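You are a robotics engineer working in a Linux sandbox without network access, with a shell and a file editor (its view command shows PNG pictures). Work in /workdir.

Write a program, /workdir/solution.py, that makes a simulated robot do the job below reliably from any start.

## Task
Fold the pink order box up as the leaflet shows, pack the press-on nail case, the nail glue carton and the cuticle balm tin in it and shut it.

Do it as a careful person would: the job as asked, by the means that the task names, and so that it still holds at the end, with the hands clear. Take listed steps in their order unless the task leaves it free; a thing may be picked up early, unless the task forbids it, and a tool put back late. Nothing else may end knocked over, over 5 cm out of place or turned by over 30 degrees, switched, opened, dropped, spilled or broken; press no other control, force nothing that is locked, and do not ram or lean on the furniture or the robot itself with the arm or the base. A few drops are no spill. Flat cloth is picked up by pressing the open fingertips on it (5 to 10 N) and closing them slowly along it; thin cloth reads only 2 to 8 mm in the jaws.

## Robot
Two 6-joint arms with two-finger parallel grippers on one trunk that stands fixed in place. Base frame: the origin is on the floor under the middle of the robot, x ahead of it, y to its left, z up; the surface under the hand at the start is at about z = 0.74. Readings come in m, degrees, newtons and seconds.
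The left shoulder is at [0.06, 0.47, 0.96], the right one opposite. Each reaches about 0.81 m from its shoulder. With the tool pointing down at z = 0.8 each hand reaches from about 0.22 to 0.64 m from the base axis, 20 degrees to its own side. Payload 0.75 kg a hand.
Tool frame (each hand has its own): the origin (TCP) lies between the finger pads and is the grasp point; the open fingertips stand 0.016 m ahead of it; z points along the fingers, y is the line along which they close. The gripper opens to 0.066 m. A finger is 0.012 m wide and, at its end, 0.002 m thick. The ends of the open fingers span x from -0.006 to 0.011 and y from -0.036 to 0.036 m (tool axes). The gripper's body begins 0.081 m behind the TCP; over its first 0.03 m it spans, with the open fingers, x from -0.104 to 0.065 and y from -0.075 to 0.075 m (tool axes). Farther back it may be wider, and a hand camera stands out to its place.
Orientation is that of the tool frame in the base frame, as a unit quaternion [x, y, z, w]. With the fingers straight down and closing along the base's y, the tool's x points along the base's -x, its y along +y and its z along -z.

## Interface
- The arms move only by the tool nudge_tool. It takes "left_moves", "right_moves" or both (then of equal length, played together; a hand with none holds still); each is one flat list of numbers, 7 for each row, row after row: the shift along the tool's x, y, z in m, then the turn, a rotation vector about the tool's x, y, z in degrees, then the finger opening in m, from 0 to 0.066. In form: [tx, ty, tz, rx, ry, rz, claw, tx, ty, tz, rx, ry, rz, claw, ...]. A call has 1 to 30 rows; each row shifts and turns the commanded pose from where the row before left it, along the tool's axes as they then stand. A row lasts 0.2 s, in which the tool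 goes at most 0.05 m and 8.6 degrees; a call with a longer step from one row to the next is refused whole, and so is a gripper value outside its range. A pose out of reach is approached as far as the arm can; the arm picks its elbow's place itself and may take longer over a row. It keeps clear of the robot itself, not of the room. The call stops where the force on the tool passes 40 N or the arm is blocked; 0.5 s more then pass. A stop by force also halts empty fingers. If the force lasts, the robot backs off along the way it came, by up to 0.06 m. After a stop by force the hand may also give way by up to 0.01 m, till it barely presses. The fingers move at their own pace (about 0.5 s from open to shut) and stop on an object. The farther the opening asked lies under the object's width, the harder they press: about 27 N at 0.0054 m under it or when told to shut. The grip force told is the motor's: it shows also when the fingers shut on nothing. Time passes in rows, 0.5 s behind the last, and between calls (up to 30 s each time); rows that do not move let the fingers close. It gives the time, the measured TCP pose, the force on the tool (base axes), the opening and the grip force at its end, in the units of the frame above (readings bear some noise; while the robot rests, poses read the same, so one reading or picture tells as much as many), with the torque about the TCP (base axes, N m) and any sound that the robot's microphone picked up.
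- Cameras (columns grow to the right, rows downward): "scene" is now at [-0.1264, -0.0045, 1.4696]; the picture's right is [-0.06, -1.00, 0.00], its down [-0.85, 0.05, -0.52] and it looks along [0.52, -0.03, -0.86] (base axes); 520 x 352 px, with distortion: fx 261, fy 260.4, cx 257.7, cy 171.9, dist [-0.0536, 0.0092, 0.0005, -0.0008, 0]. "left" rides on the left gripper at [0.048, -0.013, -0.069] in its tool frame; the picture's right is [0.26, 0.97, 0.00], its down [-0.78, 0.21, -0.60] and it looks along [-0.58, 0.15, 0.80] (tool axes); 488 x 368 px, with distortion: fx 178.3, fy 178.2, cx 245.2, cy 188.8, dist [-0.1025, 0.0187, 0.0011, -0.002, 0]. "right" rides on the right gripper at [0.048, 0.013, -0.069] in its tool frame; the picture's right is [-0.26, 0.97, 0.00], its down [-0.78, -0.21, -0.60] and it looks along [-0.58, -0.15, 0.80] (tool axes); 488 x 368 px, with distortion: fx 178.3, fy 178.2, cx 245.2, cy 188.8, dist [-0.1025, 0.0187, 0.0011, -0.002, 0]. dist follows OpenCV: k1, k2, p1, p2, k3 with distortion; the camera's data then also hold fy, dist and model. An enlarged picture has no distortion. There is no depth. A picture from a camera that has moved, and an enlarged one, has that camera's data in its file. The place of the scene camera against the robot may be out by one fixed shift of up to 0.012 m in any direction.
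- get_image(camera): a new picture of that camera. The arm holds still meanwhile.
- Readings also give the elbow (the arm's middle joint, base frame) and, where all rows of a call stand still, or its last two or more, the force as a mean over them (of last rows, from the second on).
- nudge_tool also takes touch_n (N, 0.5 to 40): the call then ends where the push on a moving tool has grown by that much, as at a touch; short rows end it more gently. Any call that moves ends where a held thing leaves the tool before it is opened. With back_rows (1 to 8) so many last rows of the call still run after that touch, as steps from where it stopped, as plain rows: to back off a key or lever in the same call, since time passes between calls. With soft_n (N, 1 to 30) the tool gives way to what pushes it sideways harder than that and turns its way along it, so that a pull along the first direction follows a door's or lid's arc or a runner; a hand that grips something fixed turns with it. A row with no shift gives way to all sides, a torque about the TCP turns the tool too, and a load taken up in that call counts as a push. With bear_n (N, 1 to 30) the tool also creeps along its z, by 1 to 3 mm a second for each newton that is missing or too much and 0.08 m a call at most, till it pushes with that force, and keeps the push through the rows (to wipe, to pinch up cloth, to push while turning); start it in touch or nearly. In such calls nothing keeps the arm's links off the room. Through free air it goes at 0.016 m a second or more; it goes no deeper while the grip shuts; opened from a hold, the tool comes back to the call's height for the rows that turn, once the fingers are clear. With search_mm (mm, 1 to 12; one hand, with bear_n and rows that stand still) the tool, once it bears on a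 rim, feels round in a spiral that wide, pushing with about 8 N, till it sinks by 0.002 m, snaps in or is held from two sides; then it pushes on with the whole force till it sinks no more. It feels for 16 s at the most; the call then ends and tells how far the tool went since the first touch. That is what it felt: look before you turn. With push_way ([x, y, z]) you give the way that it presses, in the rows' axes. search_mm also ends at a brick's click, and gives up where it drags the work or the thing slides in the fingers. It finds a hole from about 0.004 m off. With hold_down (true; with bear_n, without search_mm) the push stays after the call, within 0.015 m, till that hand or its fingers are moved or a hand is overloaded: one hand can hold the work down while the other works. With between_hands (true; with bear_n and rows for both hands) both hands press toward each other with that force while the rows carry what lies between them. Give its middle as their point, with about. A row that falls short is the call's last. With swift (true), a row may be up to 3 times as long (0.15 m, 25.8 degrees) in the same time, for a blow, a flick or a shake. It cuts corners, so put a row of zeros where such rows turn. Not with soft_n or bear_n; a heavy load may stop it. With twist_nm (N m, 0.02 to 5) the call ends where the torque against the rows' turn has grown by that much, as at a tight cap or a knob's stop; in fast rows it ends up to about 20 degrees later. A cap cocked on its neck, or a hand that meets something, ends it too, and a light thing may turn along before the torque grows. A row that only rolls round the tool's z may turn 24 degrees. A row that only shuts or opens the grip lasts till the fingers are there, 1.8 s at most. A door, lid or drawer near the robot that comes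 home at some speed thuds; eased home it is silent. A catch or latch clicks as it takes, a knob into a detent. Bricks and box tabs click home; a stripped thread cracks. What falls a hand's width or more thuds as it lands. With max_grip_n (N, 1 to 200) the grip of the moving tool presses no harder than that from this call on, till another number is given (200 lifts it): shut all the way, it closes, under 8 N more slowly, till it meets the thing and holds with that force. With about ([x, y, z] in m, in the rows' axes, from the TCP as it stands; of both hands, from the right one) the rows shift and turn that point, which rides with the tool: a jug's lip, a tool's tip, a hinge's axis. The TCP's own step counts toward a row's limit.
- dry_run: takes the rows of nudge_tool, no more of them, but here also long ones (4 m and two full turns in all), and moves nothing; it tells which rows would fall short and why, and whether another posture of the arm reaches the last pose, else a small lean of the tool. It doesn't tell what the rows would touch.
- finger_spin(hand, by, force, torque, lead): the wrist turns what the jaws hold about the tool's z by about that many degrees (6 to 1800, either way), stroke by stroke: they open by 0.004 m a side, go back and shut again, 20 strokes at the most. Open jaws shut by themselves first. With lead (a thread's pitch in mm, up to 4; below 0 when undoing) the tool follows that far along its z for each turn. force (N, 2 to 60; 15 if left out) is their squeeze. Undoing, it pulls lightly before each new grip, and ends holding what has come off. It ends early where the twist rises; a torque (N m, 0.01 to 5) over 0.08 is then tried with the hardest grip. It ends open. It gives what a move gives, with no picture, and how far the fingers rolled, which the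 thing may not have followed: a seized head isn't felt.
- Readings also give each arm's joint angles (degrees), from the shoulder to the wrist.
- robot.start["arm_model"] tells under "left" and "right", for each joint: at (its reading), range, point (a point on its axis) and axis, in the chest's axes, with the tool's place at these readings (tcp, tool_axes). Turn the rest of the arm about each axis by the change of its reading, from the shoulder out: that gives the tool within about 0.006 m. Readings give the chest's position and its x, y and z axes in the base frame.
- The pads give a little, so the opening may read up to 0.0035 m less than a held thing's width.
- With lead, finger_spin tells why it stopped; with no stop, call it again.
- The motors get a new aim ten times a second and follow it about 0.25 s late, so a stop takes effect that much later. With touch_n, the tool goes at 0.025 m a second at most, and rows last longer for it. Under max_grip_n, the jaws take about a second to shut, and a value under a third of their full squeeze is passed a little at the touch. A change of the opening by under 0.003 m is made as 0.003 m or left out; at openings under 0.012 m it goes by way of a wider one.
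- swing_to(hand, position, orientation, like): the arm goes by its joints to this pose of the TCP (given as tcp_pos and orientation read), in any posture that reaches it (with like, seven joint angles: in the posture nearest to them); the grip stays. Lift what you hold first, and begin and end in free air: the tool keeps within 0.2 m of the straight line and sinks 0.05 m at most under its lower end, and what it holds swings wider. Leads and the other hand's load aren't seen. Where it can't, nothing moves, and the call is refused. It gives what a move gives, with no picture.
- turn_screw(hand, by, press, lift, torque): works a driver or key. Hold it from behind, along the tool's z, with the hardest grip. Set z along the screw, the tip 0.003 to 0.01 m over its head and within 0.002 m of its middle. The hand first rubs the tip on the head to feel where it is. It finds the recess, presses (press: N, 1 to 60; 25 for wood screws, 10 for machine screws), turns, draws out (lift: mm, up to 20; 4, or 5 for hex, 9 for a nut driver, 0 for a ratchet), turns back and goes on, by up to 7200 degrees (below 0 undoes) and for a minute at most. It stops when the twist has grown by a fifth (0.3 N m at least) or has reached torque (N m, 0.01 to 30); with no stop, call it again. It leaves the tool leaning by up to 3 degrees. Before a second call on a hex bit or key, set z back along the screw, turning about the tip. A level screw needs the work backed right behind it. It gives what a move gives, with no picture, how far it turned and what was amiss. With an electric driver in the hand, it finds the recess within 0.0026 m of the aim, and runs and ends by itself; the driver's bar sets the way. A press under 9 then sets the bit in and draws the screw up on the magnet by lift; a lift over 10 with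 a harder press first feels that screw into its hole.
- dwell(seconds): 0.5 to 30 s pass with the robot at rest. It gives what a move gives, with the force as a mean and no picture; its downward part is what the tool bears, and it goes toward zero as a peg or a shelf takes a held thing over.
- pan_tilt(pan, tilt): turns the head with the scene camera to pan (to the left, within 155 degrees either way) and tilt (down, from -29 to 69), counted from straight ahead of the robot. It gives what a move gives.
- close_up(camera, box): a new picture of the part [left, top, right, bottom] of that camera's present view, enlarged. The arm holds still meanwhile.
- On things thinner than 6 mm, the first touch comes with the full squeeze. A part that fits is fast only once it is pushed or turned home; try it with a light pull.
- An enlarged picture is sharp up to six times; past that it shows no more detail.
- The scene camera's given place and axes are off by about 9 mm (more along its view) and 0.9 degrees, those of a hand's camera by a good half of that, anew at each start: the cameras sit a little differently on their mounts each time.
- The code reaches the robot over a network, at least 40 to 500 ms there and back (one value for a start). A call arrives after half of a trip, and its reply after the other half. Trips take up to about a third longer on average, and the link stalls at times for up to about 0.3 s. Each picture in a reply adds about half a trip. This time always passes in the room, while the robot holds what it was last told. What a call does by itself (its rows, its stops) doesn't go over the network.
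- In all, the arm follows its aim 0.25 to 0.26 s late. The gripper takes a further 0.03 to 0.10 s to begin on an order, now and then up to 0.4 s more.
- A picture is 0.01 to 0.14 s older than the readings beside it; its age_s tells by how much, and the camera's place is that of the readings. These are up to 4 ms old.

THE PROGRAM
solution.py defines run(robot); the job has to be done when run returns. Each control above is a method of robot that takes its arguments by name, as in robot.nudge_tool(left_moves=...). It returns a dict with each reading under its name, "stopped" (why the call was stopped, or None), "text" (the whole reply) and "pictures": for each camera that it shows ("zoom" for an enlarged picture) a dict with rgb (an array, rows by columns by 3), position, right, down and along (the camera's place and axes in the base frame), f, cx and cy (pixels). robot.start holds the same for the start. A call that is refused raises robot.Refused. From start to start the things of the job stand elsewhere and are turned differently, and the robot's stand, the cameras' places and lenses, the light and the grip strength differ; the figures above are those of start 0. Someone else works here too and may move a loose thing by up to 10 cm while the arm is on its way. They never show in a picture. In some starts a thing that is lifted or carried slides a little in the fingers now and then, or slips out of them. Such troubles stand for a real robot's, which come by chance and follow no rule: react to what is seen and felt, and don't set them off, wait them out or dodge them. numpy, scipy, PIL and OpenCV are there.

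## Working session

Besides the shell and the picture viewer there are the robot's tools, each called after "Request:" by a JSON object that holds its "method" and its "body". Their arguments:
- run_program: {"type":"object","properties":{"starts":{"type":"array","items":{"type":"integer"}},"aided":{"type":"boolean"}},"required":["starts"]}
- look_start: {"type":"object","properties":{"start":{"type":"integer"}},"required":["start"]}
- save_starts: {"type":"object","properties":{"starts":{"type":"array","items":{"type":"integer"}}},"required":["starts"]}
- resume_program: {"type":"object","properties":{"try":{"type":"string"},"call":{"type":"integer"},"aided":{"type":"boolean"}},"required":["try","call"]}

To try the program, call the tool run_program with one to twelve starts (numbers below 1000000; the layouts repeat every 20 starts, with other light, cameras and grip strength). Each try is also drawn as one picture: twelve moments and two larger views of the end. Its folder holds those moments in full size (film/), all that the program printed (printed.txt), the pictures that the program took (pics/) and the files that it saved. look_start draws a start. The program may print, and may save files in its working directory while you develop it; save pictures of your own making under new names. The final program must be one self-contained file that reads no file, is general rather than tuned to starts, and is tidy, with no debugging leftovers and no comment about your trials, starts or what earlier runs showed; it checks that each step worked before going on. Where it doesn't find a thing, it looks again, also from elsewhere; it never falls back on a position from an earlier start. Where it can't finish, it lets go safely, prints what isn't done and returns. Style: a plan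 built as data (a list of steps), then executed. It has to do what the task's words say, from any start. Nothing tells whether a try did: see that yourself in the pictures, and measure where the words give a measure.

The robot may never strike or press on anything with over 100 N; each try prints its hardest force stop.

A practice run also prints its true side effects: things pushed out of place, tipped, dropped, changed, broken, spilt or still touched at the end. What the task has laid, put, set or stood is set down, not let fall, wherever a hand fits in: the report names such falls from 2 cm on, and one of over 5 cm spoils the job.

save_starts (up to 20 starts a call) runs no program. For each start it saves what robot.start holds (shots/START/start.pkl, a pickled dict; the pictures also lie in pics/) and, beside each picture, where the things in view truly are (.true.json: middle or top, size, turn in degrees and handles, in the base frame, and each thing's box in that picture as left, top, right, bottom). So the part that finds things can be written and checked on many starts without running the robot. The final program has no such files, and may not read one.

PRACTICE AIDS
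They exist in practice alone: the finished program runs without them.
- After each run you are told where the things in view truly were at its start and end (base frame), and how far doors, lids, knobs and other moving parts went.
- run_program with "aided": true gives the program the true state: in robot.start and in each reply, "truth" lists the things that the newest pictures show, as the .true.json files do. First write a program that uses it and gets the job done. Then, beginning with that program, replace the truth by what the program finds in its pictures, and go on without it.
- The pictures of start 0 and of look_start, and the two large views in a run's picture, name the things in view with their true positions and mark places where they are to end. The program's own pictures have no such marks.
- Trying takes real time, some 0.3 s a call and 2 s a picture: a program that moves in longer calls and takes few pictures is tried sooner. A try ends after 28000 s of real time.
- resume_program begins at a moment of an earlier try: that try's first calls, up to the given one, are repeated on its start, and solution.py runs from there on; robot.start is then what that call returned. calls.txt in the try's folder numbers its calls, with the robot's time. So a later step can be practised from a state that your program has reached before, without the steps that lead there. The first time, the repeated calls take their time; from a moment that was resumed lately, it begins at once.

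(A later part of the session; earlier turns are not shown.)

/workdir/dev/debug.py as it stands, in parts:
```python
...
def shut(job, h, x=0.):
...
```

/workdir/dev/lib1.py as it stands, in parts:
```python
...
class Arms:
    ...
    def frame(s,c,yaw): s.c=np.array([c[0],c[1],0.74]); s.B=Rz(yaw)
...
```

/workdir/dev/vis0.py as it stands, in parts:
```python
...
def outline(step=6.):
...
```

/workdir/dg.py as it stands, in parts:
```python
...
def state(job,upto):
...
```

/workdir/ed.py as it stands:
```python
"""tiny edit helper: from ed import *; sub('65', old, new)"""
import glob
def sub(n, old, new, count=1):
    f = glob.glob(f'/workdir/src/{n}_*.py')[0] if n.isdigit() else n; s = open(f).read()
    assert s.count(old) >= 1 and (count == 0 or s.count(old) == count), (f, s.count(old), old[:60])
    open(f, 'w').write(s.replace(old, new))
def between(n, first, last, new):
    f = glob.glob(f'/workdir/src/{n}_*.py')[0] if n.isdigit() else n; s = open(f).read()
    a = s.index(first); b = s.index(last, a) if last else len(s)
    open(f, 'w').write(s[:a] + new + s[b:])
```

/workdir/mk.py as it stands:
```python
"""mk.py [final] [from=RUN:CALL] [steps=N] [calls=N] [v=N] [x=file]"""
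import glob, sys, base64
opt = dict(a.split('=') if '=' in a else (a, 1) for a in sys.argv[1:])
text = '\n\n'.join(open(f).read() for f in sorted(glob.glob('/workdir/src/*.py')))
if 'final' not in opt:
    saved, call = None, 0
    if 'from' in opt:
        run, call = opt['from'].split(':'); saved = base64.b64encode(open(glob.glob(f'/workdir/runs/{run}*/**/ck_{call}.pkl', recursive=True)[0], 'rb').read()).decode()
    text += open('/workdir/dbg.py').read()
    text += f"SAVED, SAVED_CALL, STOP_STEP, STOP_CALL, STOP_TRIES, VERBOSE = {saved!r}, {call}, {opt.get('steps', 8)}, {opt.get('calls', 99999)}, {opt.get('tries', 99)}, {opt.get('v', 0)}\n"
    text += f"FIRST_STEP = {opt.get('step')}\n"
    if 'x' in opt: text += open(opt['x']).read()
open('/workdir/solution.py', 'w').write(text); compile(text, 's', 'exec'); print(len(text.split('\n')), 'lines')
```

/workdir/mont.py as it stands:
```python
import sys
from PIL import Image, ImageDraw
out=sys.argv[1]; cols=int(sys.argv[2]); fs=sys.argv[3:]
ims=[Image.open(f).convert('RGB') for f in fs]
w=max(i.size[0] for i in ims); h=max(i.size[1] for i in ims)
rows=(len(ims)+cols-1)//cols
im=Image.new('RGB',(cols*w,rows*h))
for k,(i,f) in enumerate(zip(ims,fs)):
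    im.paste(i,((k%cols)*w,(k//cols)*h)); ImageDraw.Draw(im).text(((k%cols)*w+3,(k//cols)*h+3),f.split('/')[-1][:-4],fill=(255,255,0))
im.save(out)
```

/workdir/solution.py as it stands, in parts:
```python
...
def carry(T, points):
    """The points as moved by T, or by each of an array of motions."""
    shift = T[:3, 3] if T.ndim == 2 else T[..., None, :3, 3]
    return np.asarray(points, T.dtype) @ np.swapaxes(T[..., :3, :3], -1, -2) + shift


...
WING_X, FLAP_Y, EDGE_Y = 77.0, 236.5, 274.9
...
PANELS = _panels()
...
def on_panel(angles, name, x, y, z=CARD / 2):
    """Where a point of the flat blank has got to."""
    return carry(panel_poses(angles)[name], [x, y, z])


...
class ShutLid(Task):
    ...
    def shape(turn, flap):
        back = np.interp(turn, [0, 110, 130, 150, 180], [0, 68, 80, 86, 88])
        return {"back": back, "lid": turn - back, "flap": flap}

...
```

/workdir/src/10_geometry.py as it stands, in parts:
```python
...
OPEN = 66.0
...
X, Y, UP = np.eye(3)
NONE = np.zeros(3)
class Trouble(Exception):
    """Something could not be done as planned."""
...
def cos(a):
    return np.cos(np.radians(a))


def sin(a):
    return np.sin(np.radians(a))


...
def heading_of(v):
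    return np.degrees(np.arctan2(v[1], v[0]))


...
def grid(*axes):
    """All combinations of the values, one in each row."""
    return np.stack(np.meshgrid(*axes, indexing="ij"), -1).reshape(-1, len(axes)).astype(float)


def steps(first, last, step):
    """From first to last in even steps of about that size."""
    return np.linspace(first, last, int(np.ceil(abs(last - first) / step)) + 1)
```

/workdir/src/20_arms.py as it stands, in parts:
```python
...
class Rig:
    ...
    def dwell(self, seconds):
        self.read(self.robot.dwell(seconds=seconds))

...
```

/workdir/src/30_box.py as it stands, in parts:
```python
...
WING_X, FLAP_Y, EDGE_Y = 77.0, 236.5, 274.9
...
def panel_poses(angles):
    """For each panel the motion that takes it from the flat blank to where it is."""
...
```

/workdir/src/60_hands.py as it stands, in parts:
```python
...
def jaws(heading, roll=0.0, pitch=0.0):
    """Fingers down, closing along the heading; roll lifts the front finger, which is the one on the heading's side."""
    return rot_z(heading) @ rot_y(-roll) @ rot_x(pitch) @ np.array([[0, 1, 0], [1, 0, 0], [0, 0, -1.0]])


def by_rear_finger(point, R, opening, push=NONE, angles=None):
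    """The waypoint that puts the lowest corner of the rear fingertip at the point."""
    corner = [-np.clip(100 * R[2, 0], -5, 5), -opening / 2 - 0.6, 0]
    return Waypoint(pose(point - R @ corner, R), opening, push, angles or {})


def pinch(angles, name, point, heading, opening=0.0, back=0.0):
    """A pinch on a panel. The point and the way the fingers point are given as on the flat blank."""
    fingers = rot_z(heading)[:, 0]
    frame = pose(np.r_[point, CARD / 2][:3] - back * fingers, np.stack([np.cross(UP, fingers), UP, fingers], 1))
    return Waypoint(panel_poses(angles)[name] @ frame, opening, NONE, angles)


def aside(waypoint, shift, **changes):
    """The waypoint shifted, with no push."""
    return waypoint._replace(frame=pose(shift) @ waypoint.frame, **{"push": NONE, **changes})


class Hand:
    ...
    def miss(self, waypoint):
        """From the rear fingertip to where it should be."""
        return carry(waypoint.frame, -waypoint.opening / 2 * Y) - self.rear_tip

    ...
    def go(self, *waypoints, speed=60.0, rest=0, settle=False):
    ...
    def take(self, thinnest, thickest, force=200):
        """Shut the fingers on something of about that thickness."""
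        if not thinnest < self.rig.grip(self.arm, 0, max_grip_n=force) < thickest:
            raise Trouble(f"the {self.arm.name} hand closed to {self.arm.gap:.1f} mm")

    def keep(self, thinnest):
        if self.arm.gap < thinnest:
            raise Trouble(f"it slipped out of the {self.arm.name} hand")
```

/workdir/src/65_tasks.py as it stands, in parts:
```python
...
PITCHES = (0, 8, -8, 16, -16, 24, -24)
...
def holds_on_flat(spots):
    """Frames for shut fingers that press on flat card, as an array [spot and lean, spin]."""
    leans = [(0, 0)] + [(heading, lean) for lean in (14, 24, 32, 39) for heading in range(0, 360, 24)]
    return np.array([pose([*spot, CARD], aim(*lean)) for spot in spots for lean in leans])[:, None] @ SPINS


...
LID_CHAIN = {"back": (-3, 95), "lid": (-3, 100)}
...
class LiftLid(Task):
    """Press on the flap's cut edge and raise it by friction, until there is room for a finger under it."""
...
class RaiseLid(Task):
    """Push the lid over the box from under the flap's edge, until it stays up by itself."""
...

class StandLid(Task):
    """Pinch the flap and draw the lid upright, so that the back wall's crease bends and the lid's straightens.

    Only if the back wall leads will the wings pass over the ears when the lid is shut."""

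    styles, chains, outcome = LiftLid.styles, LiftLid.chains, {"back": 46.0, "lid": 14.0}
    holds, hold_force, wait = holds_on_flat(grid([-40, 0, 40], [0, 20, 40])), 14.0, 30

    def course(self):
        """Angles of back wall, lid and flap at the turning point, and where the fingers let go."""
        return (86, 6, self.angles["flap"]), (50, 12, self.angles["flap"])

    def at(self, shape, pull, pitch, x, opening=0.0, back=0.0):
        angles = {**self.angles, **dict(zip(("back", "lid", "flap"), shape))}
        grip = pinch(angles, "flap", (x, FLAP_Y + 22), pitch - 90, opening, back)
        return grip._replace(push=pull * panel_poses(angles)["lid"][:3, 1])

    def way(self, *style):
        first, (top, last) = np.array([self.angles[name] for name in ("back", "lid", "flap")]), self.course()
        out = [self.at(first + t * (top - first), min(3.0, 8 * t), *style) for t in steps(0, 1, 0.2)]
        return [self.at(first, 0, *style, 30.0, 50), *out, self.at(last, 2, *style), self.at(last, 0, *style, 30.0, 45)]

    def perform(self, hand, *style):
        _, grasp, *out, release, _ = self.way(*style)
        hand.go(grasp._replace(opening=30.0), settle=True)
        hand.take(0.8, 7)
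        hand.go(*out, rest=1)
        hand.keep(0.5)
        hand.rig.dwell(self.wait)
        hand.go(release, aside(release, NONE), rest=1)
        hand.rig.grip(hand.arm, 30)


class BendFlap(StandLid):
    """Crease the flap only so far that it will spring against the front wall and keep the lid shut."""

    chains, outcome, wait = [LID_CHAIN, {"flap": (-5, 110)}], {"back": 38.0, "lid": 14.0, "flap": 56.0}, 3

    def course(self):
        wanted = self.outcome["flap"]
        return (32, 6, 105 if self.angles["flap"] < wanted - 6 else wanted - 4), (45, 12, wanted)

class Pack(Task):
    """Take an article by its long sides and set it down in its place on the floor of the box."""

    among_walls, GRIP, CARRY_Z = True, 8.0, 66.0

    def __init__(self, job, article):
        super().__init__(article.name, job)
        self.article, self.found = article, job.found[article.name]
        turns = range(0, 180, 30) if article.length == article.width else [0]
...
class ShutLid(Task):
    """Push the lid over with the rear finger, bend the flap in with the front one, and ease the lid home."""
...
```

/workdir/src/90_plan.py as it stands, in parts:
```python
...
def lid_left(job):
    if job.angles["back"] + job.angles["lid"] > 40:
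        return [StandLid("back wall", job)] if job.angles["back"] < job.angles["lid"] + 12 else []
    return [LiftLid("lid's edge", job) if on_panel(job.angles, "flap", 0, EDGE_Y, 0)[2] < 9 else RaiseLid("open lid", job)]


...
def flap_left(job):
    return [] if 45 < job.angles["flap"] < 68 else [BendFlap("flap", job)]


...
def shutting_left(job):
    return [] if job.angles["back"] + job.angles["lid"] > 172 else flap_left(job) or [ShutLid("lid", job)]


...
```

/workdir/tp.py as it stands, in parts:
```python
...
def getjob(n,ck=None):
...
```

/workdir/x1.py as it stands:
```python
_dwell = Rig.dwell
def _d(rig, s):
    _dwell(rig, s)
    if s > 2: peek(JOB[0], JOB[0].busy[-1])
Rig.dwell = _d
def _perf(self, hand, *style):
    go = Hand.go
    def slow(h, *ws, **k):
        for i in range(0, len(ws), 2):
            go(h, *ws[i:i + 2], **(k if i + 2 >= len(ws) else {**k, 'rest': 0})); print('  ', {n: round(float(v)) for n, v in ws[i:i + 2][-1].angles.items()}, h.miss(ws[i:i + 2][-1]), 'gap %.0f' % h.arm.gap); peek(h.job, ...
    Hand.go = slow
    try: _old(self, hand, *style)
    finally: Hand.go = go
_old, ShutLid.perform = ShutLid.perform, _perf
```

Request:
{"method": "resume_program", "body": {"try": "081_start5", "call": 609, "aided": true}}

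```text
start 5: the program ran to its end; ended at 1493 s after 0 calls; force stops 0; side effects: none; picture: runs/084_start5/film.png
truly, at the start (base frame, m): pink order box middle [0.327, -0.139, 0.741], turned -146.0 degrees; press-on nail case middle [0.509, -0.004, 0.756], turned -132.0 degrees; pink order box inside top [0.328, -0.14, 0.743], turned -146.0 degrees; nail glue carton middle [0.45, 0.05, 0.756], turned -132.0 degrees; cuticle balm tin middle [0.394, 0.1, 0.756], turned -132.0 degrees; pink order box left front ear middle [0.362, -0.003, 0.741], turned to -0.0 degrees (shut 90.0, open 0.0); order board middle [0.45, 0.05, 0.744], turned -132.0 degrees; pink order box back wall middle [0.378, -0.214, 0.741], turned to -0.0 degrees (shut 90.0, open 0.0); pink order box right side middle [0.24, -0.198, 0.741], turned to -0.0 degrees (shut 90.0, open 0.0); pink order box front wall middle [0.276, -0.064, 0.741], turned to -0.0 degrees (shut 90.0, open 0.0); pink order box inner wall middle [0.246, -0.02, 0.741], turned to 0.0 degrees (shut 90.0, open 0.0); pink order box left side middle [0.414, -0.08, 0.741], turned to -0.0 degrees (shut 90.0, open 0.0); pink order box wall top middle [0.261, -0.042, 0.741], turned to -0.0 degrees (shut 90.0, open 0.0); pink order box right back ear middle [0.29, -0.272, 0.741], turned to 0.0 degrees (shut 90.0, open 0.0); pink order box right front ear middle [0.188, -0.121, 0.741], turned to -0.0 degrees (shut 90.0, open 0.0); pink order box left back ear middle [0.464, -0.154, 0.741], turned to 0.0 degrees (shut 90.0, open 0.0)
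truly, at the end (base frame, m): pink order box middle [0.344, -0.093, 0.742], turned -141.0 degrees; press-on nail case middle [0.509, -0.004, 0.756], turned -132.0 degrees; pink order box inside top [0.345, -0.095, 0.743], turned -141.0 degrees; nail glue carton middle [0.45, 0.05, 0.756], turned -132.0 degrees; cuticle balm tin middle [0.394, 0.1, 0.756], turned -132.0 degrees; pink order box right lid wing middle [0.357, -0.262, 0.82], turned to 0.1 degrees (shut 90.0, open 0.0); pink order box lid flap middle [0.455, -0.232, 0.888], turned to 1.4 degrees (shut 90.0, open 0.0); pink order box lid middle [0.43, -0.202, 0.818], turned to 31.7 degrees (shut 90.0, open 0.0); pink order box right back ear middle [0.34, -0.177, 0.765], turned to 90.2 degrees (shut 90.0, open 0.0); pink order box right side middle [0.28, -0.144, 0.765], turned to 89.7 degrees (shut 90.0, open 0.0); pink order box back wall middle [0.399, -0.162, 0.753], turned to 28.7 degrees (shut 90.0, open 0.0); order box leaflet middle [0.623, -0.416, 0.873], turned -135.0 degrees; pink order box left lid wing middle [0.505, -0.144, 0.82], turned to 0.0 degrees (shut 90.0, open 0.0); pink order box left back ear middle [0.427, -0.109, 0.765], turned to 89.1 degrees (shut 90.0, open 0.0); pink order box wall top middle [0.305, -0.044, 0.789], turned to 88.7 degrees (shut 90.0, open 0.0); pink order box inner wall middle [0.307, -0.047, 0.765], turned to 90.4 degrees (shut 90.0, open 0.0)
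truly, parts that move: pink order box left front ear turns from 90 (shut) to 0 (open) degrees: -0 at the start, -0 to 94.3 on the way, 89.6 at the end; pink order box back wall turns from 90 (shut) to 0 (open) degrees: -0 at the start, -0 to 28.7 on the way, 28.7 at the end; pink order box right side turns from 90 (shut) to 0 (open) degrees: -0 at the start, -0 to 90.3 on the way, 89.7 at the end; pink order box front wall turns from 90 (shut) to 0 (open) degrees: -0 at the start, -0 to 90.5 on the way, 89.4 at the end; pink order box inner wall turns from 90 (shut) to 0 (open) degrees: 0 at the start, 0 to 99.2 on the way, 90.4 at the end; pink order box left side turns from 90 (shut) to 0 (open) degrees: -0 at the start, -0 to 90.3 on the way, 89.3 at the end; pink order box wall top turns from 90 (shut) to 0 (open) degrees: -0 at the start, -0.2 to 97.8 on the way, 88.7 at the end; pink order box right back ear turns from 90 (shut) to 0 (open) degrees: 0 at the start, 0 to 90.2 on the way, 90.2 at the end
STOPPED debug stop step 3 call 609
```

```bash
cd /workdir && echo "def EXTRA(job): job.attempts.clear()" >> x1.py && python3 mk.py from=081:609 step=3 tries=1 x=x1.py
```

```text
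2272 lines
```

Request:
{"method": "resume_program", "body": {"try": "081_start5", "call": 609, "aided": true}}

```text
start 5: the program ran to its end; ended at 1585 s after 24 calls; force stops 0; side effects: none; picture: runs/085_start5/film.png
truly, at the start (base frame, m): pink order box middle [0.327, -0.139, 0.741], turned -146.0 degrees; press-on nail case middle [0.509, -0.004, 0.756], turned -132.0 degrees; pink order box inside top [0.328, -0.14, 0.743], turned -146.0 degrees; nail glue carton middle [0.45, 0.05, 0.756], turned -132.0 degrees; cuticle balm tin middle [0.394, 0.1, 0.756], turned -132.0 degrees; pink order box left front ear middle [0.362, -0.003, 0.741], turned to -0.0 degrees (shut 90.0, open 0.0); order board middle [0.45, 0.05, 0.744], turned -132.0 degrees; pink order box back wall middle [0.378, -0.214, 0.741], turned to -0.0 degrees (shut 90.0, open 0.0); pink order box right side middle [0.24, -0.198, 0.741], turned to -0.0 degrees (shut 90.0, open 0.0); pink order box front wall middle [0.276, -0.064, 0.741], turned to -0.0 degrees (shut 90.0, open 0.0); pink order box inner wall middle [0.246, -0.02, 0.741], turned to 0.0 degrees (shut 90.0, open 0.0); pink order box left side middle [0.414, -0.08, 0.741], turned to -0.0 degrees (shut 90.0, open 0.0); pink order box wall top middle [0.261, -0.042, 0.741], turned to -0.0 degrees (shut 90.0, open 0.0); pink order box right back ear middle [0.29, -0.272, 0.741], turned to 0.0 degrees (shut 90.0, open 0.0); pink order box right front ear middle [0.188, -0.121, 0.741], turned to -0.0 degrees (shut 90.0, open 0.0); pink order box left back ear middle [0.464, -0.154, 0.741], turned to 0.0 degrees (shut 90.0, open 0.0)
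truly, at the end (base frame, m): pink order box middle [0.346, -0.095, 0.741], turned -141.0 degrees; press-on nail case middle [0.509, -0.004, 0.756], turned -132.0 degrees; pink order box inside top [0.347, -0.096, 0.743], turned -141.0 degrees; nail glue carton middle [0.45, 0.05, 0.756], turned -132.0 degrees; cuticle balm tin middle [0.394, 0.1, 0.756], turned -132.0 degrees; pink order box right lid wing middle [0.354, -0.257, 0.828], turned to 0.1 degrees (shut 90.0, open 0.0); pink order box lid flap middle [0.449, -0.224, 0.898], turned to -1.3 degrees (shut 90.0, open 0.0); pink order box lid middle [0.427, -0.197, 0.825], turned to 27.8 degrees (shut 90.0, open 0.0); pink order box right back ear middle [0.342, -0.179, 0.765], turned to 90.2 degrees (shut 90.0, open 0.0); pink order box right side middle [0.282, -0.146, 0.765], turned to 89.7 degrees (shut 90.0, open 0.0); pink order box back wall middle [0.399, -0.162, 0.756], turned to 36.9 degrees (shut 90.0, open 0.0); order box leaflet middle [0.623, -0.416, 0.873], turned -135.0 degrees; pink order box left lid wing middle [0.502, -0.139, 0.828], turned to 0.0 degrees (shut 90.0, open 0.0); pink order box left back ear middle [0.429, -0.11, 0.765], turned to 89.1 degrees (shut 90.0, open 0.0); pink order box wall top middle [0.306, -0.045, 0.789], turned to 88.7 degrees (shut 90.0, open 0.0); pink order box inner wall middle [0.308, -0.048, 0.765], turned to 90.4 degrees (shut 90.0, open 0.0)
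truly, parts that move: pink order box left front ear turns from 90 (shut) to 0 (open) degrees: -0 at the start, -0 to -0 on the way, -0 at the end; pink order box back wall turns from 90 (shut) to 0 (open) degrees: -0 at the start, -0 to 72.4 on the way, 36.9 at the end; pink order box right side turns from 90 (shut) to 0 (open) degrees: -0 at the start, -0 to 89.7 on the way, 89.7 at the end; pink order box front wall turns from 90 (shut) to 0 (open) degrees: -0 at the start, -0 to 89.4 on the way, 89.4 at the end; pink order box inner wall turns from 90 (shut) to 0 (open) degrees: 0 at the start, 0 to 90.4 on the way, 90.4 at the end; pink order box left side turns from 90 (shut) to 0 (open) degrees: -0 at the start, -0 to 89.3 on the way, 89.2 at the end; pink order box wall top turns from 90 (shut) to 0 (open) degrees: -0 at the start, -0 to 88.7 on the way, 88.7 at the end; pink order box right back ear turns from 90 (shut) to 0 (open) degrees: 0 at the start, 0 to 90.2 on the way, 90.2 at the end
@609 t0 back wall: R(0, 0)0 m16 hold [ 0. 20.  3.] lean 24 cpu 2
  see 612 [0.79] mv 1 top 98/89
  see 617 [0.78] mv 1 top 98/89
       623 box [-0.8  0.3  0.1] front 89 top 89 inner 90 back 72 lid 25 flap -2
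  see 633 [0.8] mv 2 err [0.1 1.8 0.1] back 38/37 lid 26/28 flap 0/-1 top 98/89
STOPPED debug stop step 3 call 633
```

```bash
cd /workdir && cat > e1.py <<'EOF'
from ed import *
between('65','class StandLid','class Pack','''class StandLid(Task):
    """Pinch the flap, pull the lid's crease straight and draw the back wall upright.

    Only if the back wall leads will the wings pass over the ears when the lid is shut."""

    styles, chains, outcome = LiftLid.styles, LiftLid.chains, {"back": 44.0, "lid": 17.0}
    holds, hold_force, PULL = holds_on_flat(grid([-40, 0, 40], [5, 25, 42])), 15.0, 5.0

    def course(self):
        """The stages, each with the angles of back wall, lid and flap and the seconds to stay there."""
        flap = self.angles["flap"]
        return [(self.angles["back"], 8, flap, 8), (86, 17, flap, 25), (46, 14, flap, 1)]

    def at(self, shape, pull, pitch, x, opening=0.0, back=0.0):
        angles = {**self.angles, **dict(zip(("back", "lid", "flap"), shape))}
        grip = pinch(angles, "flap", (x, FLAP_Y + 22), pitch - 90, opening, back)
        return grip._replace(push=pull * panel_poses(angles)["lid"][:3, 1])

    def stages(self, step, *style):
        shapes = np.array([[self.angles[name] for name in ("back", "lid", "flap")]] + [stage[:3] for stage in self.course()])
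        return [[self.at(first + t * (last - first), self.PULL, *style) for t in steps(0, 1, step)[1:]] for first, last in zip(shapes, shapes[1:])]

    def way(self, *style):
        first, last = [self.angles[name] for name in ("back", "lid", "flap")], self.course()[-1]
        return [self.at(first, 0, *style, 30.0, 50), self.at(first, 0, *style, 30.0), *sum(self.stages(0.34, *style), []),
                self.at(last, 0, *style, 30.0, 45)]

    def perform(self, hand, *style):
        hand.go(self.way(*style)[1], settle=True)
        hand.take(0.8, 7)
        for waypoints, (*_, wait) in zip(self.stages(0.2, *style), self.course()):
            hand.go(*waypoints, rest=1)
            hand.keep(0.5)
            hand.rig.dwell(wait)
        hand.go(aside(waypoints[-1], NONE), rest=1)
        hand.rig.grip(hand.arm, 30)


class BendFlap(StandLid):
    """Crease the flap only so far that it will spring against the front wall and keep the lid shut."""

    chains, outcome, PULL = [LID_CHAIN, {"flap": (-5, 110)}], {"back": 38.0, "lid": 15.0, "flap": 56.0}, 4.0

    def course(self):
        wanted = self.outcome["flap"]
        return [(32, 8, 105, 3) if self.angles["flap"] < wanted - 6 else (36, 8, wanted - 4, 8), (42, 12, wanted, 1)]


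''')
sub('90','''    return [] if job.angles["back"] + job.angles["lid"] > 172 else flap_left(job) or [ShutLid("lid", job)]''','''    return [] if job.angles["back"] + job.angles["lid"] > 172 else flap_left(job) or [ShutLid("lid", job)]''')
sub('90','''    return [] if 45 < job.angles["flap"] < 68 else''','''    return [] if 45 < job.angles["flap"] < 68 and job.angles["lid"] < 29 else''')
sub('90','job.angles["back"] < job.angles["lid"] + 12','job.angles["back"] < job.angles["lid"] + 8')
EOF
python3 e1.py; python3 mk.py from=081:609 step=3 tries=1 x=x1.py
```

```text
2277 lines
```

Request:
{"method": "resume_program", "body": {"try": "081_start5", "call": 609, "aided": true}}

```text
start 5: the program ran to its end; ended at 2182 s after 334 calls; force stops 0; side effects: none; picture: runs/086_start5/film.png
truly, at the start (base frame, m): pink order box middle [0.327, -0.139, 0.741], turned -146.0 degrees; press-on nail case middle [0.509, -0.004, 0.756], turned -132.0 degrees; pink order box inside top [0.328, -0.14, 0.743], turned -146.0 degrees; nail glue carton middle [0.45, 0.05, 0.756], turned -132.0 degrees; cuticle balm tin middle [0.394, 0.1, 0.756], turned -132.0 degrees; pink order box left front ear middle [0.362, -0.003, 0.741], turned to -0.0 degrees (shut 90.0, open 0.0); order board middle [0.45, 0.05, 0.744], turned -132.0 degrees; pink order box back wall middle [0.378, -0.214, 0.741], turned to -0.0 degrees (shut 90.0, open 0.0); pink order box right side middle [0.24, -0.198, 0.741], turned to -0.0 degrees (shut 90.0, open 0.0); pink order box front wall middle [0.276, -0.064, 0.741], turned to -0.0 degrees (shut 90.0, open 0.0); pink order box inner wall middle [0.246, -0.02, 0.741], turned to 0.0 degrees (shut 90.0, open 0.0);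 pink order box left side middle [0.414, -0.08, 0.741], turned to -0.0 degrees (shut 90.0, open 0.0); pink order box wall top middle [0.261, -0.042, 0.741], turned to -0.0 degrees (shut 90.0, open 0.0); pink order box right back ear middle [0.29, -0.272, 0.741], turned to 0.0 degrees (shut 90.0, open 0.0); pink order box right front ear middle [0.188, -0.121, 0.741], turned to -0.0 degrees (shut 90.0, open 0.0); pink order box left back ear middle [0.464, -0.154, 0.741], turned to 0.0 degrees (shut 90.0, open 0.0)
truly, at the end (base frame, m): pink order box middle [0.32, -0.117, 0.741], turned -168.0 degrees; press-on nail case middle [0.35, -0.111, 0.751], turned 103.0 degrees; pink order box inside top [0.32, -0.118, 0.743], turned -168.0 degrees; nail glue carton middle [0.29, -0.144, 0.751], turned 12.0 degrees; cuticle balm tin middle [0.286, -0.101, 0.752], turned -30.0 degrees; pink order box lid flap middle [0.332, -0.17, 0.914], turned to 2.5 degrees (shut 90.0, open 0.0); pink order box right lid wing middle [0.257, -0.193, 0.835], turned to 88.4 degrees (shut 90.0, open 0.0); pink order box lid middle [0.337, -0.193, 0.837], turned to 55.3 degrees (shut 90.0, open 0.0); pink order box left lid wing middle [0.409, -0.159, 0.835], turned to 88.8 degrees (shut 90.0, open 0.0); pink order box right back ear middle [0.28, -0.191, 0.765], turned to 88.3 degrees (shut 90.0, open 0.0); pink order box back wall middle [0.337, -0.196, 0.76], turned to 51.4 degrees (shut 90.0, open 0.0); pink order box left back ear middle [0.387, -0.167, 0.765], turned to 89.0 degrees (shut 90.0, open 0.0); pink order box right side middle [0.24, -0.134, 0.765], turned to 89.8 degrees (shut 90.0, open 0.0); order box leaflet middle [0.623, -0.416, 0.873], turned -135.0 degrees; pink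 order box left side middle [0.4, -0.099, 0.765], turned to 89.9 degrees (shut 90.0, open 0.0); pink order box wall top middle [0.306, -0.055, 0.789], turned to 88.8 degrees (shut 90.0, open 0.0)
truly, parts that move: pink order box left front ear turns from 90 (shut) to 0 (open) degrees: -0 at the start, -0 to 90.9 on the way, 90.9 at the end; pink order box back wall turns from 90 (shut) to 0 (open) degrees: -0 at the start, -0 to 91.3 on the way, 51.4 at the end; pink order box right side turns from 90 (shut) to 0 (open) degrees: -0 at the start, -0 to 89.8 on the way, 89.8 at the end; pink order box front wall turns from 90 (shut) to 0 (open) degrees: -0 at the start, -0 to 90.6 on the way, 89.4 at the end; pink order box inner wall turns from 90 (shut) to 0 (open) degrees: 0 at the start, 0 to 90.4 on the way, 90.4 at the end; pink order box left side turns from 90 (shut) to 0 (open) degrees: -0 at the start, -0 to 89.9 on the way, 89.9 at the end; pink order box wall top turns from 90 (shut) to 0 (open) degrees: -0 at the start, -0 to 88.8 on the way, 88.8 at the end; pink order box right back ear turns from 90 (shut) to 0 (open) degrees: 0 at the start, 0 to 108.7 on the way, 88.3 at the end
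   872 box [ 0.7 -1.  -0.1] back 40 lid 26
   {'back': 47, 'lid': 29, 'flap': 54} [0.3 0.3 0.7] gap 66
       875 box [ 0.8 -1.  -0.1] back 47 lid 30
   {'back': 55, 'lid': 34, 'flap': 54} [-0.1  0.3  0.8] gap 66
       878 box [ 0.7 -0.9 -0.1] back 55 lid 34
   {'back': 62, 'lid': 38, 'flap': 54} [0.  0.5 0.6] gap 66
       881 box [ 0.8 -1.  -0.1] back 63 lid 38
   {'back': 69, 'lid': 43, 'flap': 54} [0.4 0.5 0.9] gap 66
       884 box [ 0.8 -0.9 -0.1] back 70 lid 42
   {'back': 76, 'lid': 47, 'flap': 54} [-0.   0.4  0.6] gap 66
       887 box [ 0.8 -0.9 -0.2] back 77 lid 47
   {'back': 82, 'lid': 54, 'flap': 54} [-0.1 -1.3  0.8] gap 66
       890 box [ 0.7 -0.8 -0.1] back 82 lid 54 flap 53
   {'back': 85, 'lid': 62, 'flap': 54} [ 0.5 -4.5 -9.4] gap 67
       893 box [ 0.6 -0.8 -0.1] back 91 lid 47 flap 45 lbe 109 rbe 109
   {'back': 86, 'lid': 65, 'flap': 66} [  0.8   6.6 -21.3] gap 67
       896 box [ 0.3 -0.8 -0.1] lid 49
   {'back': 86, 'lid': 66, 'flap': 75} [  0.8   3.1 -16.4] gap 67
       899 box [-0.3 -0.8  0.1] back 82 lid 62 lbe 93 rbe 93
   {'back': 86, 'lid': 68, 'flap': 95} [  1.    5.7 -13.4] gap 66
       902 box [-0.3 -0.7  0.1] lid 66 flap 48 lbe 89 rbe 89
   {'back': 86, 'lid': 69, 'flap': 105} [  0.8   5.2 -13.6] gap 65
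       905 box [-0.4 -0.1  0.3] flap 54
   {'back': 87, 'lid': 72, 'flap': 112} [  0.9   4.5 -15.9] gap 63
       908 box [-0.4  0.5  0.6] lid 68 flap 60
   {'back': 87, 'lid': 76, 'flap': 112} [  1.1   3.8 -17.3] gap 61
       911 box [-0.6  0.9  0.6] back 84 lid 70 flap 64
   {'back': 87, 'lid': 79, 'flap': 95} [  1.7   2.8 -20.2] gap 63
       914 box [-0.7  0.9  0.7] 
   # 915 ['stopped in row 3 (right hand): the held thing left the tool; the commanded pose is now the measured one']
   {'back': 87, 'lid': 81, 'flap': 95} [ 2.7  2.3 -7.5] gap 60
       919 box [-1.4  9.6 -3. ] back 86 lid 80 flap 45
   {'back': 87, 'lid': 84, 'flap': 95} [ 2.2 -1.7 -1.1] gap 60
       922 box [-0.8 15.3 -5. ] lid 86 flap 18
   {'back': 88, 'lid': 87, 'flap': 95} [ 2.  -3.3  0.5] gap 60
       925 box [ 0.  16.8 -5.6] lid 89 flap 1
   {'back': 88, 'lid': 92, 'flap': 95} [ 1.6 -3.4 -1.7] gap 60
       928 box [ 0.1 17.  -5.6] lid 92 flap -9
   {'back': 88, 'lid': 92, 'flap': 95} [ 1.8 -3.1 -1.1] gap 60
       931 box [ 0.  16.9 -5.6] flap -20
   {'back': 88, 'lid': 92, 'flap': 95} [ 2.  -3.3 -1. ] gap 60
       934 box [ 0.  16.9 -5.6] 
  see 943 [0.69] mv 27 back 49/51 lid 58/55 flap 94/2 top 98/89
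STOPPED debug stop step 7 call 943
```

```bash
cd /workdir && grep -v -E "^  (pnc|ngc|cbt)" runs/086_start5/printed.txt | head -52 | cut -c1-150; ls runs/086_start5/pics/*.png | tail -34 | xargs -n1 basename | tr '\n' ' '
```

```text
@609 t0 back wall: R(0, -35)0 m22 hold [-40.  25.   3.] lean 32 cpu 2
  see 612 [0.8] mv 1 top 98/89
  see 620 [0.77] mv 0 top 98/89
       626 box [-0.9 -0.3  0. ] front 89 top 89 inner 90 back 26 lid 13
       630 box [-0.9 -0.2 -0.1] back 82 lid 23 flap 1
  see 642 [0.81] mv 3 err [ 0.3  2.  -0. ] back 43/41 lid 20/23 flap 2/1 top 98/89
@642 t1600 right wing: R(27,)0 m16 hold [-40. -25.   3.] lean 14 cpu 2
  see 645 [0.8] mv 1 top 98/89
  see 649 [0.78] mv 1 err [1.  2.2 0.1] top 98/89
       658 box [-1.  -0.9 -0.3] back 39 flap -14 rw 151
  see 668 [0.84] mv 1 err [0.4 1.9 0.2] back 42/40 lid 20/23 rw 89/90 top 98/89
@668 t1691 move R [ 340.  -97. -142.] > [ 324.  -97. -152.] > [ 308.  -97. -162.] cpu 2
  see 672 [0.82] mv 1 top 98/89
  see 686 [0.9] mv 2 err [-0.6  1.9 -0. ] top 98/89
@668 t1730 left wing: R(27,)0 m10 hold [  0. -25.   3.] lean 14 cpu 4
  see 689 [0.86] mv 0 err [-0.4  1.6 -0. ] top 98/89
  see 698 [0.92] mv 0 err [-0.1  2.3  0. ] top 98/89
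       708 box [ 1.4  0.2 -1.1] back 48 lid 13 flap -11 lw 151
  see 718 [0.88] mv 3 err [-1.   1.9  0. ] back 44/43 lid 19/22 lw 90/90 top 98/89
@718 t1829 flap: R(0, 0)0 m16 hold [-40.   5.   3.] lean 24 cpu 3
  see 721 [0.84] mv 1 err [-0.3  1.6  0.2] top 98/89
  see 729 [0.87] mv 0 top 98/89
       736 box [ 0.2 -1.1  0.1] back 25 lid 18 flap 101 lw 90 rw 90
  see 748 [0.9] mv 3 err [-0.7  2.1  0.1] back 36/37 lid 23/22 flap 54/54 top 98/89
@749 t1898 press-on nail case: R(-22, 0, 0)0 m16 cpu 0
  see 752 [0.91] mv 0 top 98/89
  see 779 [0.93] mv 0 err [-1.   1.8  0. ] top 98/89
@783 t1957 nail glue carton: R(-22, 0, 0)0 m16 cpu 0
  see 786 [0.91] mv 0 top 98/89
  see 812 [0.88] mv 0 err [-1.   1.7  0. ] top 98/89
@817 t2016 cuticle balm tin: L(12, 0, 180)1 m12 cpu 0
  see 820 [0.89] mv 0 top 98/89
  see 849 [0.88] mv 0 err [-0.9  1.7  0.1] top 98/89
@854 t2078 lid: R(-16, 25)1 m14 hold [-31. -59.  52.] lean 45 cpu 0
  see 857 [0.88] mv 0 top 98/89
  see 862 [0.84] mv 1 err [-0.7  2.1  0.1] top 98/89
   {} [ 0.2 -0.2  0.2] gap 66
       869 box [ 0.8 -1.1 -0.1] back 37 lid 22 flap 54
   {'back': 40, 'lid': 25, 'flap': 54} [-0.1  0.   1.1] gap 66
       872 box [ 0.7 -1.  -0.1] back 40 lid 26
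   {'back': 47, 'lid': 29, 'flap': 54} [0.3 0.3 0.7] gap 66
       875 box [ 0.8 -1.  -0.1] back 47 lid 30
   {'back': 55, 'lid': 34, 'flap': 54} [-0.1  0.3  0.8] gap 66
       878 box [ 0.7 -0.9 -0.1] back 55 lid 34
   {'back': 62, 'lid': 38, 'flap': 54} [0.  0.5 0.6] gap 66
       881 box [ 0.8 -1.  -0.1] back 63 lid 38
   {'back': 69, 'lid': 43, 'flap': 54} [0.4 0.5 0.9] gap 66
       884 box [ 0.8 -0.9 -0.1] back 70 lid 42
   {'back': 76, 'lid': 47, 'flap': 54} [-0.   0.4  0.6] gap 66
       887 box [ 0.8 -0.9 -0.2] back 77 lid 47
   {'back': 82, 'lid': 54, 'flap': 54} [-0.1 -1.3  0.8] gap 66
       890 box [ 0.7 -0.8 -0.1] back 82 lid 54 flap 53
947_zoom.png 948_right.png 950_zoom.png 951_right.png 953_zoom.png 954_right.png 956_zoom.png 957_right.png 959_zoom.png 960_right.png 962_zoom.png 963_right.png 965_zoom.png 966_right.png 968_zoom.png 969_right.png 971_zoom.png 972_right.png 974_zoom.png 975_right.png 977_zoom.png 978_right.png 980_zoom.png 981_right.png 985_zoom.png 986_right.png 988_zoom.png 989_right.png 991_zoom.png 992_right.png 994_zoom.png 995_right.png 997_zoom.png 998_right.png 
```

```bash
cd /workdir && python3 mont.py v/a.png 3 runs/086_start5/pics/{959,962,968}_zoom.png runs/086_start5/pics/{960,963,969}_right.png runs/086_start5/pics/{975,981,986}_right.png
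```

```text
(no output)
```

View /workdir/v/a.png

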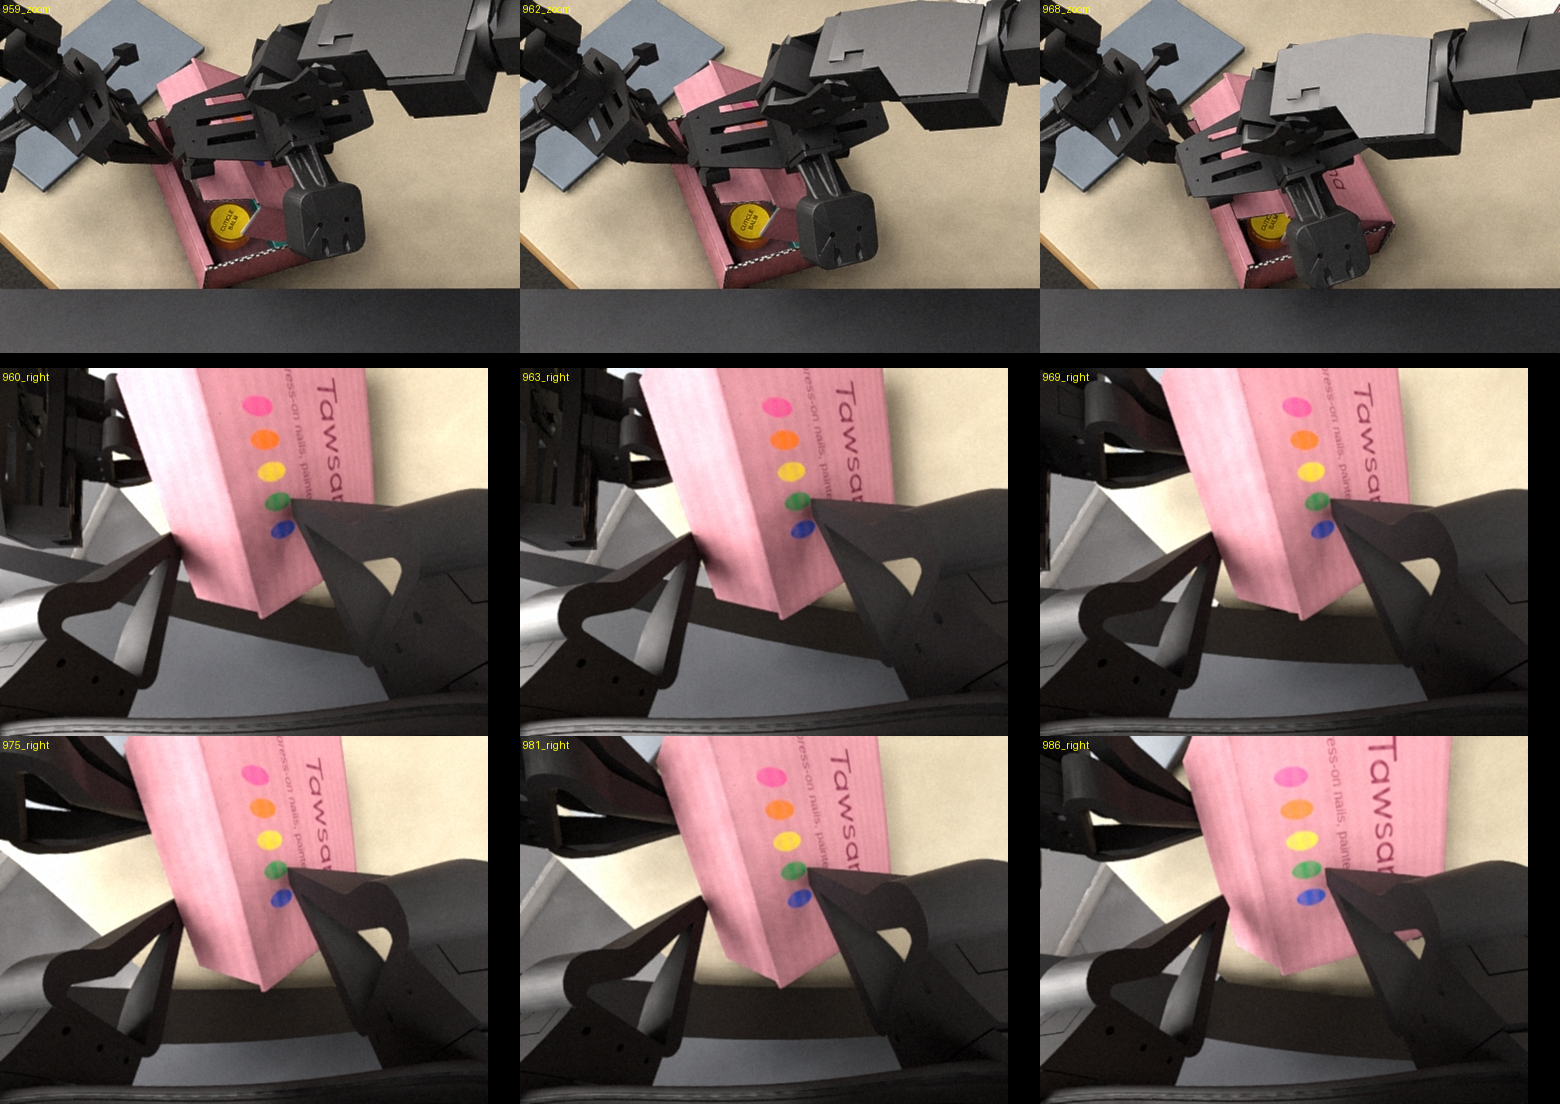

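```bash
cd /workdir && cat > t3.py <<'EOF'
from ld import *
W=np.array(PANELS['right wing'].outline[:-1]); P=np.vstack([np.linspace(a,b,30) for a,b in zip(W,W[1:])]); P=np.c_[P,np.full(len(P),1.5)]
def gap(b,l):
    p=carry(panel_poses({'back':b,'lid':l,'right wing':90})['right wing'],P)
    d=np.c_[np.abs(p[:,1]-63.2)-1.5,p[:,2]-46.6]; return (np.linalg.norm(np.maximum(d,0),axis=1)+np.minimum(d.max(1),0)).min()
print('   ',np.arange(40,96,5))
for b in range(60,92,4): print(b,np.array([gap(b,l) for l in range(40,96,5)]))
for T,f in ((149,54),(153,85),(155,105),(157,110),(159,112),(161,112),(163,112),(165,100),(168,95)):
    A=ShutLid.shape(T,f); print(T,f,on_panel(A,'flap',0,EDGE_Y,0),on_panel(A,'flap',0,FLAP_Y+27,0),on_panel(A,'lid',0,FLAP_Y,0))
EOF
python3 t3.py; grep -n -A22 "def shut" runs/068_start5/solution.py | cut -c1-200 | head -40
```

```text
    [40 45 50 55 60 65 70 75 80 85 90 95]
60 [ 9.7  7.6  5.5  3.2  1.  -1.1 -1.4 -1.3 -1.2 -1.4 -1.4 -1.2]
64 [ 8.   6.2  4.2  2.3  0.3 -1.5 -1.5 -1.3 -1.4 -1.3 -1.4 -1.3]
68 [ 6.5  4.9  3.2  1.5 -0.2 -1.3 -1.4 -1.3 -1.3 -1.4 -1.4 -1.4]
72 [ 5.2  3.8  2.4  1.  -0.4 -1.4 -1.3 -1.3 -1.3 -1.5 -1.5 -1.3]
76 [ 4.2  3.   1.8  0.7 -0.6 -1.3 -1.4 -1.5 -1.4 -1.4 -1.5 -1.3]
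80 [ 3.9  2.8  1.6  0.5 -0.3 -1.  -1.4 -1.4 -1.4 -1.4 -1.4 -1.4]
84 [ 4.2  3.3  2.5  1.6  0.8  0.1 -0.4 -0.9 -1.4 -1.5 -1.4 -1.5]
88 [ 4.8  4.2  3.6  3.   2.5  1.9  1.4  0.9  0.4  0.  -0.2 -0.5]
149 54 [  0.  -71.1  98.1] [  0.  -60.6 102.5] [  0.  -34.4 113. ]
153 85 [  0.  -61.3  72.5] [  0.  -55.3  82.1] [  0.  -39.  105.6]
155 105 [  0.  -49.8  62.8] [  0.  -47.8  74.1] [  0.  -41.  101.8]
157 110 [  0.  -47.   58.2] [  0.  -46.4  69.6] [  0.  -42.9  97.9]
159 112 [  0.  -46.1  54.1] [  0.  -46.3  65.5] [  0.  -44.7  93.9]
161 112 [  0.  -46.3  50.1] [  0.  -46.9  61.5] [  0.  -46.3  89.9]
163 112 [  0.  -46.4  46. ] [  0.  -47.4  57.4] [  0.  -47.8  85.9]
165 100 [  0.  -54.4  42.2] [  0.  -53.4  53.6] [  0.  -49.2  81.8]
168 95 [  0.  -57.4  36.1] [  0.  -56.   47.5] [  0.  -50.9  75.5]
603:def shut_hand_gap(poses, points):
604-    """For each pose of a shut hand, its distance from the nearest of the points."""
605-    poses, points = poses.astype(np.float32), np.asarray(points, np.float32)
606-    local = (points - poses[:, None, :3, 3]) @ poses[:, :3, :3]
607-    cell = np.clip((local - FIELD_CORNER.astype(np.float32)) / 4 + 0.5, 0, len(SHUT_HAND_FIELD) - 1).astype(np.int16)
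608-    return SHUT_HAND_FIELD[cell[..., 0], cell[..., 1], cell[..., 2]].min(1)
609-
610-
611-def plate_gap(points):
612-    """Distance of the nearest point from the robot's own plate."""
613-    return np.min(np.maximum(points[..., 0] - PLATE_X, points[..., 2] - PLATE_TOP), -1)
614-
615-
616-# ---------------------------------------------------------------- the job
617-
618-PARK = {"left": pose([300, 400, 1010], aim(0, 0)), "right": pose([290, -400, 1020], aim(0, 0))}
619-CRUISE_Z = 900.0
620-
621-
622-class Job:
623-    def __init__(self, robot):
624-        self.rig = Rig(robot)
625-        self.place = None
--
1329:def shut_way(e, x, pitch, overlap=23.):
1330-    b = np.interp(e, [0, 110, 130, 150, 180], [0, 70, 82, 88, 89]); M = panel_poses({'back': b, 'lid': e - b})['lid']; roll = np.interp(e, [40, 90, 130, 170], [36, 10, 10, 22])
1331-    lean = min(roll - 22, 90 - e); P = carry(M, [x, 238., -1.5]) - overlap * np.array([0, sin(lean), cos(lean)]) + [0, 1.5, 0]; T = 9 * (8.4 + 0.4 * b) * np.interp(e, [45, 120], [0, 1])
1332-    return P, jaws(-90, roll, pitch), 0., M[:3, 2] * T / 280
1333-def top_hold(job, h, work, states):
1334-    a = job.rig.arms[h]; V = [(x, az, t, sp) for x in (-25, 0, 25) for t in (25, 32, 38, 45) for az in range(30, 151, 15) for sp in range(0, 360, 15)]
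1335-    Ts = np.array([pose(np.r_[x, -63., 49.] - R @ lowtip(R, 0, 0), R) for x, az, t, sp in V for R in [aim(az, t, sp)]])
1336-    W = job.box @ Ts; slack = a.slack(a.joints_for(W))
1337-    other = shut_hand_gap(Ts, np.vstack([carry(T, hand_points(o, 30)) for T, o in work]))
1338-    pts = np.vstack([raised_points(dict(job.angles, **s)) for s in states]); walls = shut_hand_gap(Ts, pts[(pts[:, 1] > -57.5) & (pts[:, 2] > 52)])
1339-    plate = plate_gap(carry(W, hand_points(0))); across = np.abs(Ts[:, 1, 0]) / np.hypot(Ts[:, 0, 0], Ts[:, 1, 0])
1340-    m = np.stack([2 * slack, other - 5, walls * 1.5, plate - 5], 1); v = np.minimum(m.min(1), 15) + 0.05 * np.minimum(m, 40).sum(1) - 0.1 * np.array([x[2] for x in V]) - 99 * (across < 0.7)
1341-    k = v.argmax(); print('   top hold', V[k], 'slack,other,walls,plate', np.array([slack[k], other[k], walls[k], plate[k]]).round()); return Ts[k]
1342:def shut_plan(job, h, x):
1343-    g = 'left' if h == 'right' else 'right'; e0 = job.angles['back'] + job.angles['lid']
1344-    p, f, W = choose_work(job, h, lambda p: [shut_way(e, x, p)[:3] for e in np.linspace(e0, 180, 10)])
```

```bash
cd /workdir && cat > e1.py <<'EOF'
from ed import *
between('65','class ShutLid',None,'''class ShutLid(Task):
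    """Push the lid over with the rear finger, bend the flap in with the front one, and ease the lid home."""

    TUCK = [(149, 58), (151, 66), (152, 75), (153, 85), (154, 95), (155, 105), (157, 110), (159, 112), (162, 112), (165.5, 111)]
    LOWER = [(167, -8, 1), (169, 0, 1), (172, 6, 1.5), (176, 10, 2), (180, 10, 3)]
    styles, allowance = [(pitch, x) for pitch in PITCHES[:5] for x in (-25, 0, 25)], 8.0
    holds, hold_force = RaiseLid.holds, 8.0
    chains, outcome = [LID_CHAIN, {"flap": (-20, 110)}], {"back": 89.0, "lid": 90.0, "flap": 89.0}

    @staticmethod
    def shape(turn, flap):
        back = np.interp(turn, [0, 110, 130, 145, 180], [0, 70, 82, 87, 88])
        return {"back": back, "lid": turn - back, "flap": flap}

    def over(self, turn, pitch, x):
        """The front finger rises early, to pass over the flap's edge."""
        shape, roll = self.shape(turn, self.angles["flap"]), np.interp(turn, [20, 40, 70, 92, 124, 138, 147], [30, 14, 2.4, 2.4, 26, 30, 22])
        lean = min(roll + 5.7, 90 - turn)
        edge = on_panel(shape, "lid", x, FLAP_Y + 0.5, -0.5)
        point = edge - min(np.interp(turn, [124, 144], [24, 50]), edge[2] - 3) * np.array([0, sin(lean), cos(lean)])
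        return by_rear_finger(point, jaws(-90, roll, pitch), OPEN, np.interp(turn, [60, 140], [0, 1]) * panel_poses(shape)["lid"][:3, 2], shape)

    def tuck(self, turn, flap, pitch, x):
        shape = self.shape(turn, flap)
        on_lid = on_panel(shape, "lid", x, FLAP_Y - 49.5, -0.5)
        span = on_panel(shape, "flap", x, FLAP_Y + 27, -0.5) - on_lid
        R = jaws(-90, heading_of([-span[1], span[2]]), pitch)
        return by_rear_finger(on_lid, R, min(OPEN, np.linalg.norm(span) - 1.2), 0.074 * max(flap - 58, 0) * Y, shape)

    def lower(self, turn, roll, force, pitch, x):
        shape = self.shape(turn, 95)
        return by_rear_finger(on_panel(shape, "lid", x, FLAP_Y - 49.5, -0.5), jaws(-90, roll, pitch), 60.0, -force * UP, shape)

    def way(self, *style):
        first = min(self.angles["back"] + self.angles["lid"], 120)
        start, end = self.over(first, *style), self.lower(180, 10, 0, *style)
        rise = [self.over(turn, *style) for turn in np.linspace(first, 147, 4)[1:]]
        return [aside(start, [0, 20, 70], angles={}), aside(start, 16 * Y, angles={}), *rise,
                *(self.tuck(*row, *style) for row in self.TUCK[::3]), end, aside(end, 45 * UP)]

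    @staticmethod
    def ease(hand, waypoints, each):
        for first in range(0, len(waypoints), each):
            hand.go(*waypoints[first:first + each], speed=40, rest=1)
            if np.linalg.norm(hand.miss(waypoints[first:first + each][-1])) > 9:
                raise Trouble("it jams")

    def perform(self, hand, *style):
        first = min(self.angles["back"] + self.angles["lid"], 120)
        hand.go(self.way(*style)[1], settle=True)
        self.ease(hand, [self.over(turn, *style) for turn in steps(first, 147, 4)], 3)
        tucks = [self.tuck(*row, *style) for row in self.TUCK]
        self.ease(hand, tucks, 2)
        hand.go(aside(tucks[-1], -3 * Y, opening=tucks[-1].opening + 6, push=-UP), speed=30)
        self.ease(hand, [self.lower(*row, *style) for row in self.LOWER], 1)
        hand.go(self.lower(180, 10, 4, *style), rest=3)
        hand.go(self.lower(180, 10, 0, *style))
''')
EOF
python3 e1.py; cat > t3.py <<'EOF'
from dg import *
job=getjob(5); state(job,'pack')
for f in (46,54,66):
    job.angles['flap']=f; t=ShutLid('lid',job); out=[]
    for T in range(100,148,4):
        w=t.over(T,0,0); P=carry(panel_poses(w.angles)['flap'],[(0,y,-0.) for y in np.linspace(FLAP_Y,EDGE_Y,30)]); F=carry(w.frame,[(0,33*np.sign(-w.frame[1,1]),z) for z in np.linspace(0,-50,40)])
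        out.append(np.linalg.norm((P[:,None]-F)[...,1:],axis=-1).min())
    print(f,np.array(out))
EOF
python3 t3.py; sed -i 's/range(0, len(ws), 2)/range(0, len(ws), 9)/; s/i + 2/i + 9/g' x1.py; python3 mk.py from=086:854 tries=1 x=x1.py
```

```text
46 [23.4 18.9 15.1 12.1  9.9  8.5  7.9  4.   5.   6.5  5.5  2.2]
54 [21.2 17.3 14.2 11.8 10.2  9.5 10.5  9.   9.8 10.3  8.6  4.8]
66 [19.3 16.4 14.2 12.8 12.1 13.2 17.5 16.9 16.5 15.7 12.9  8.5]
2282 lines
```

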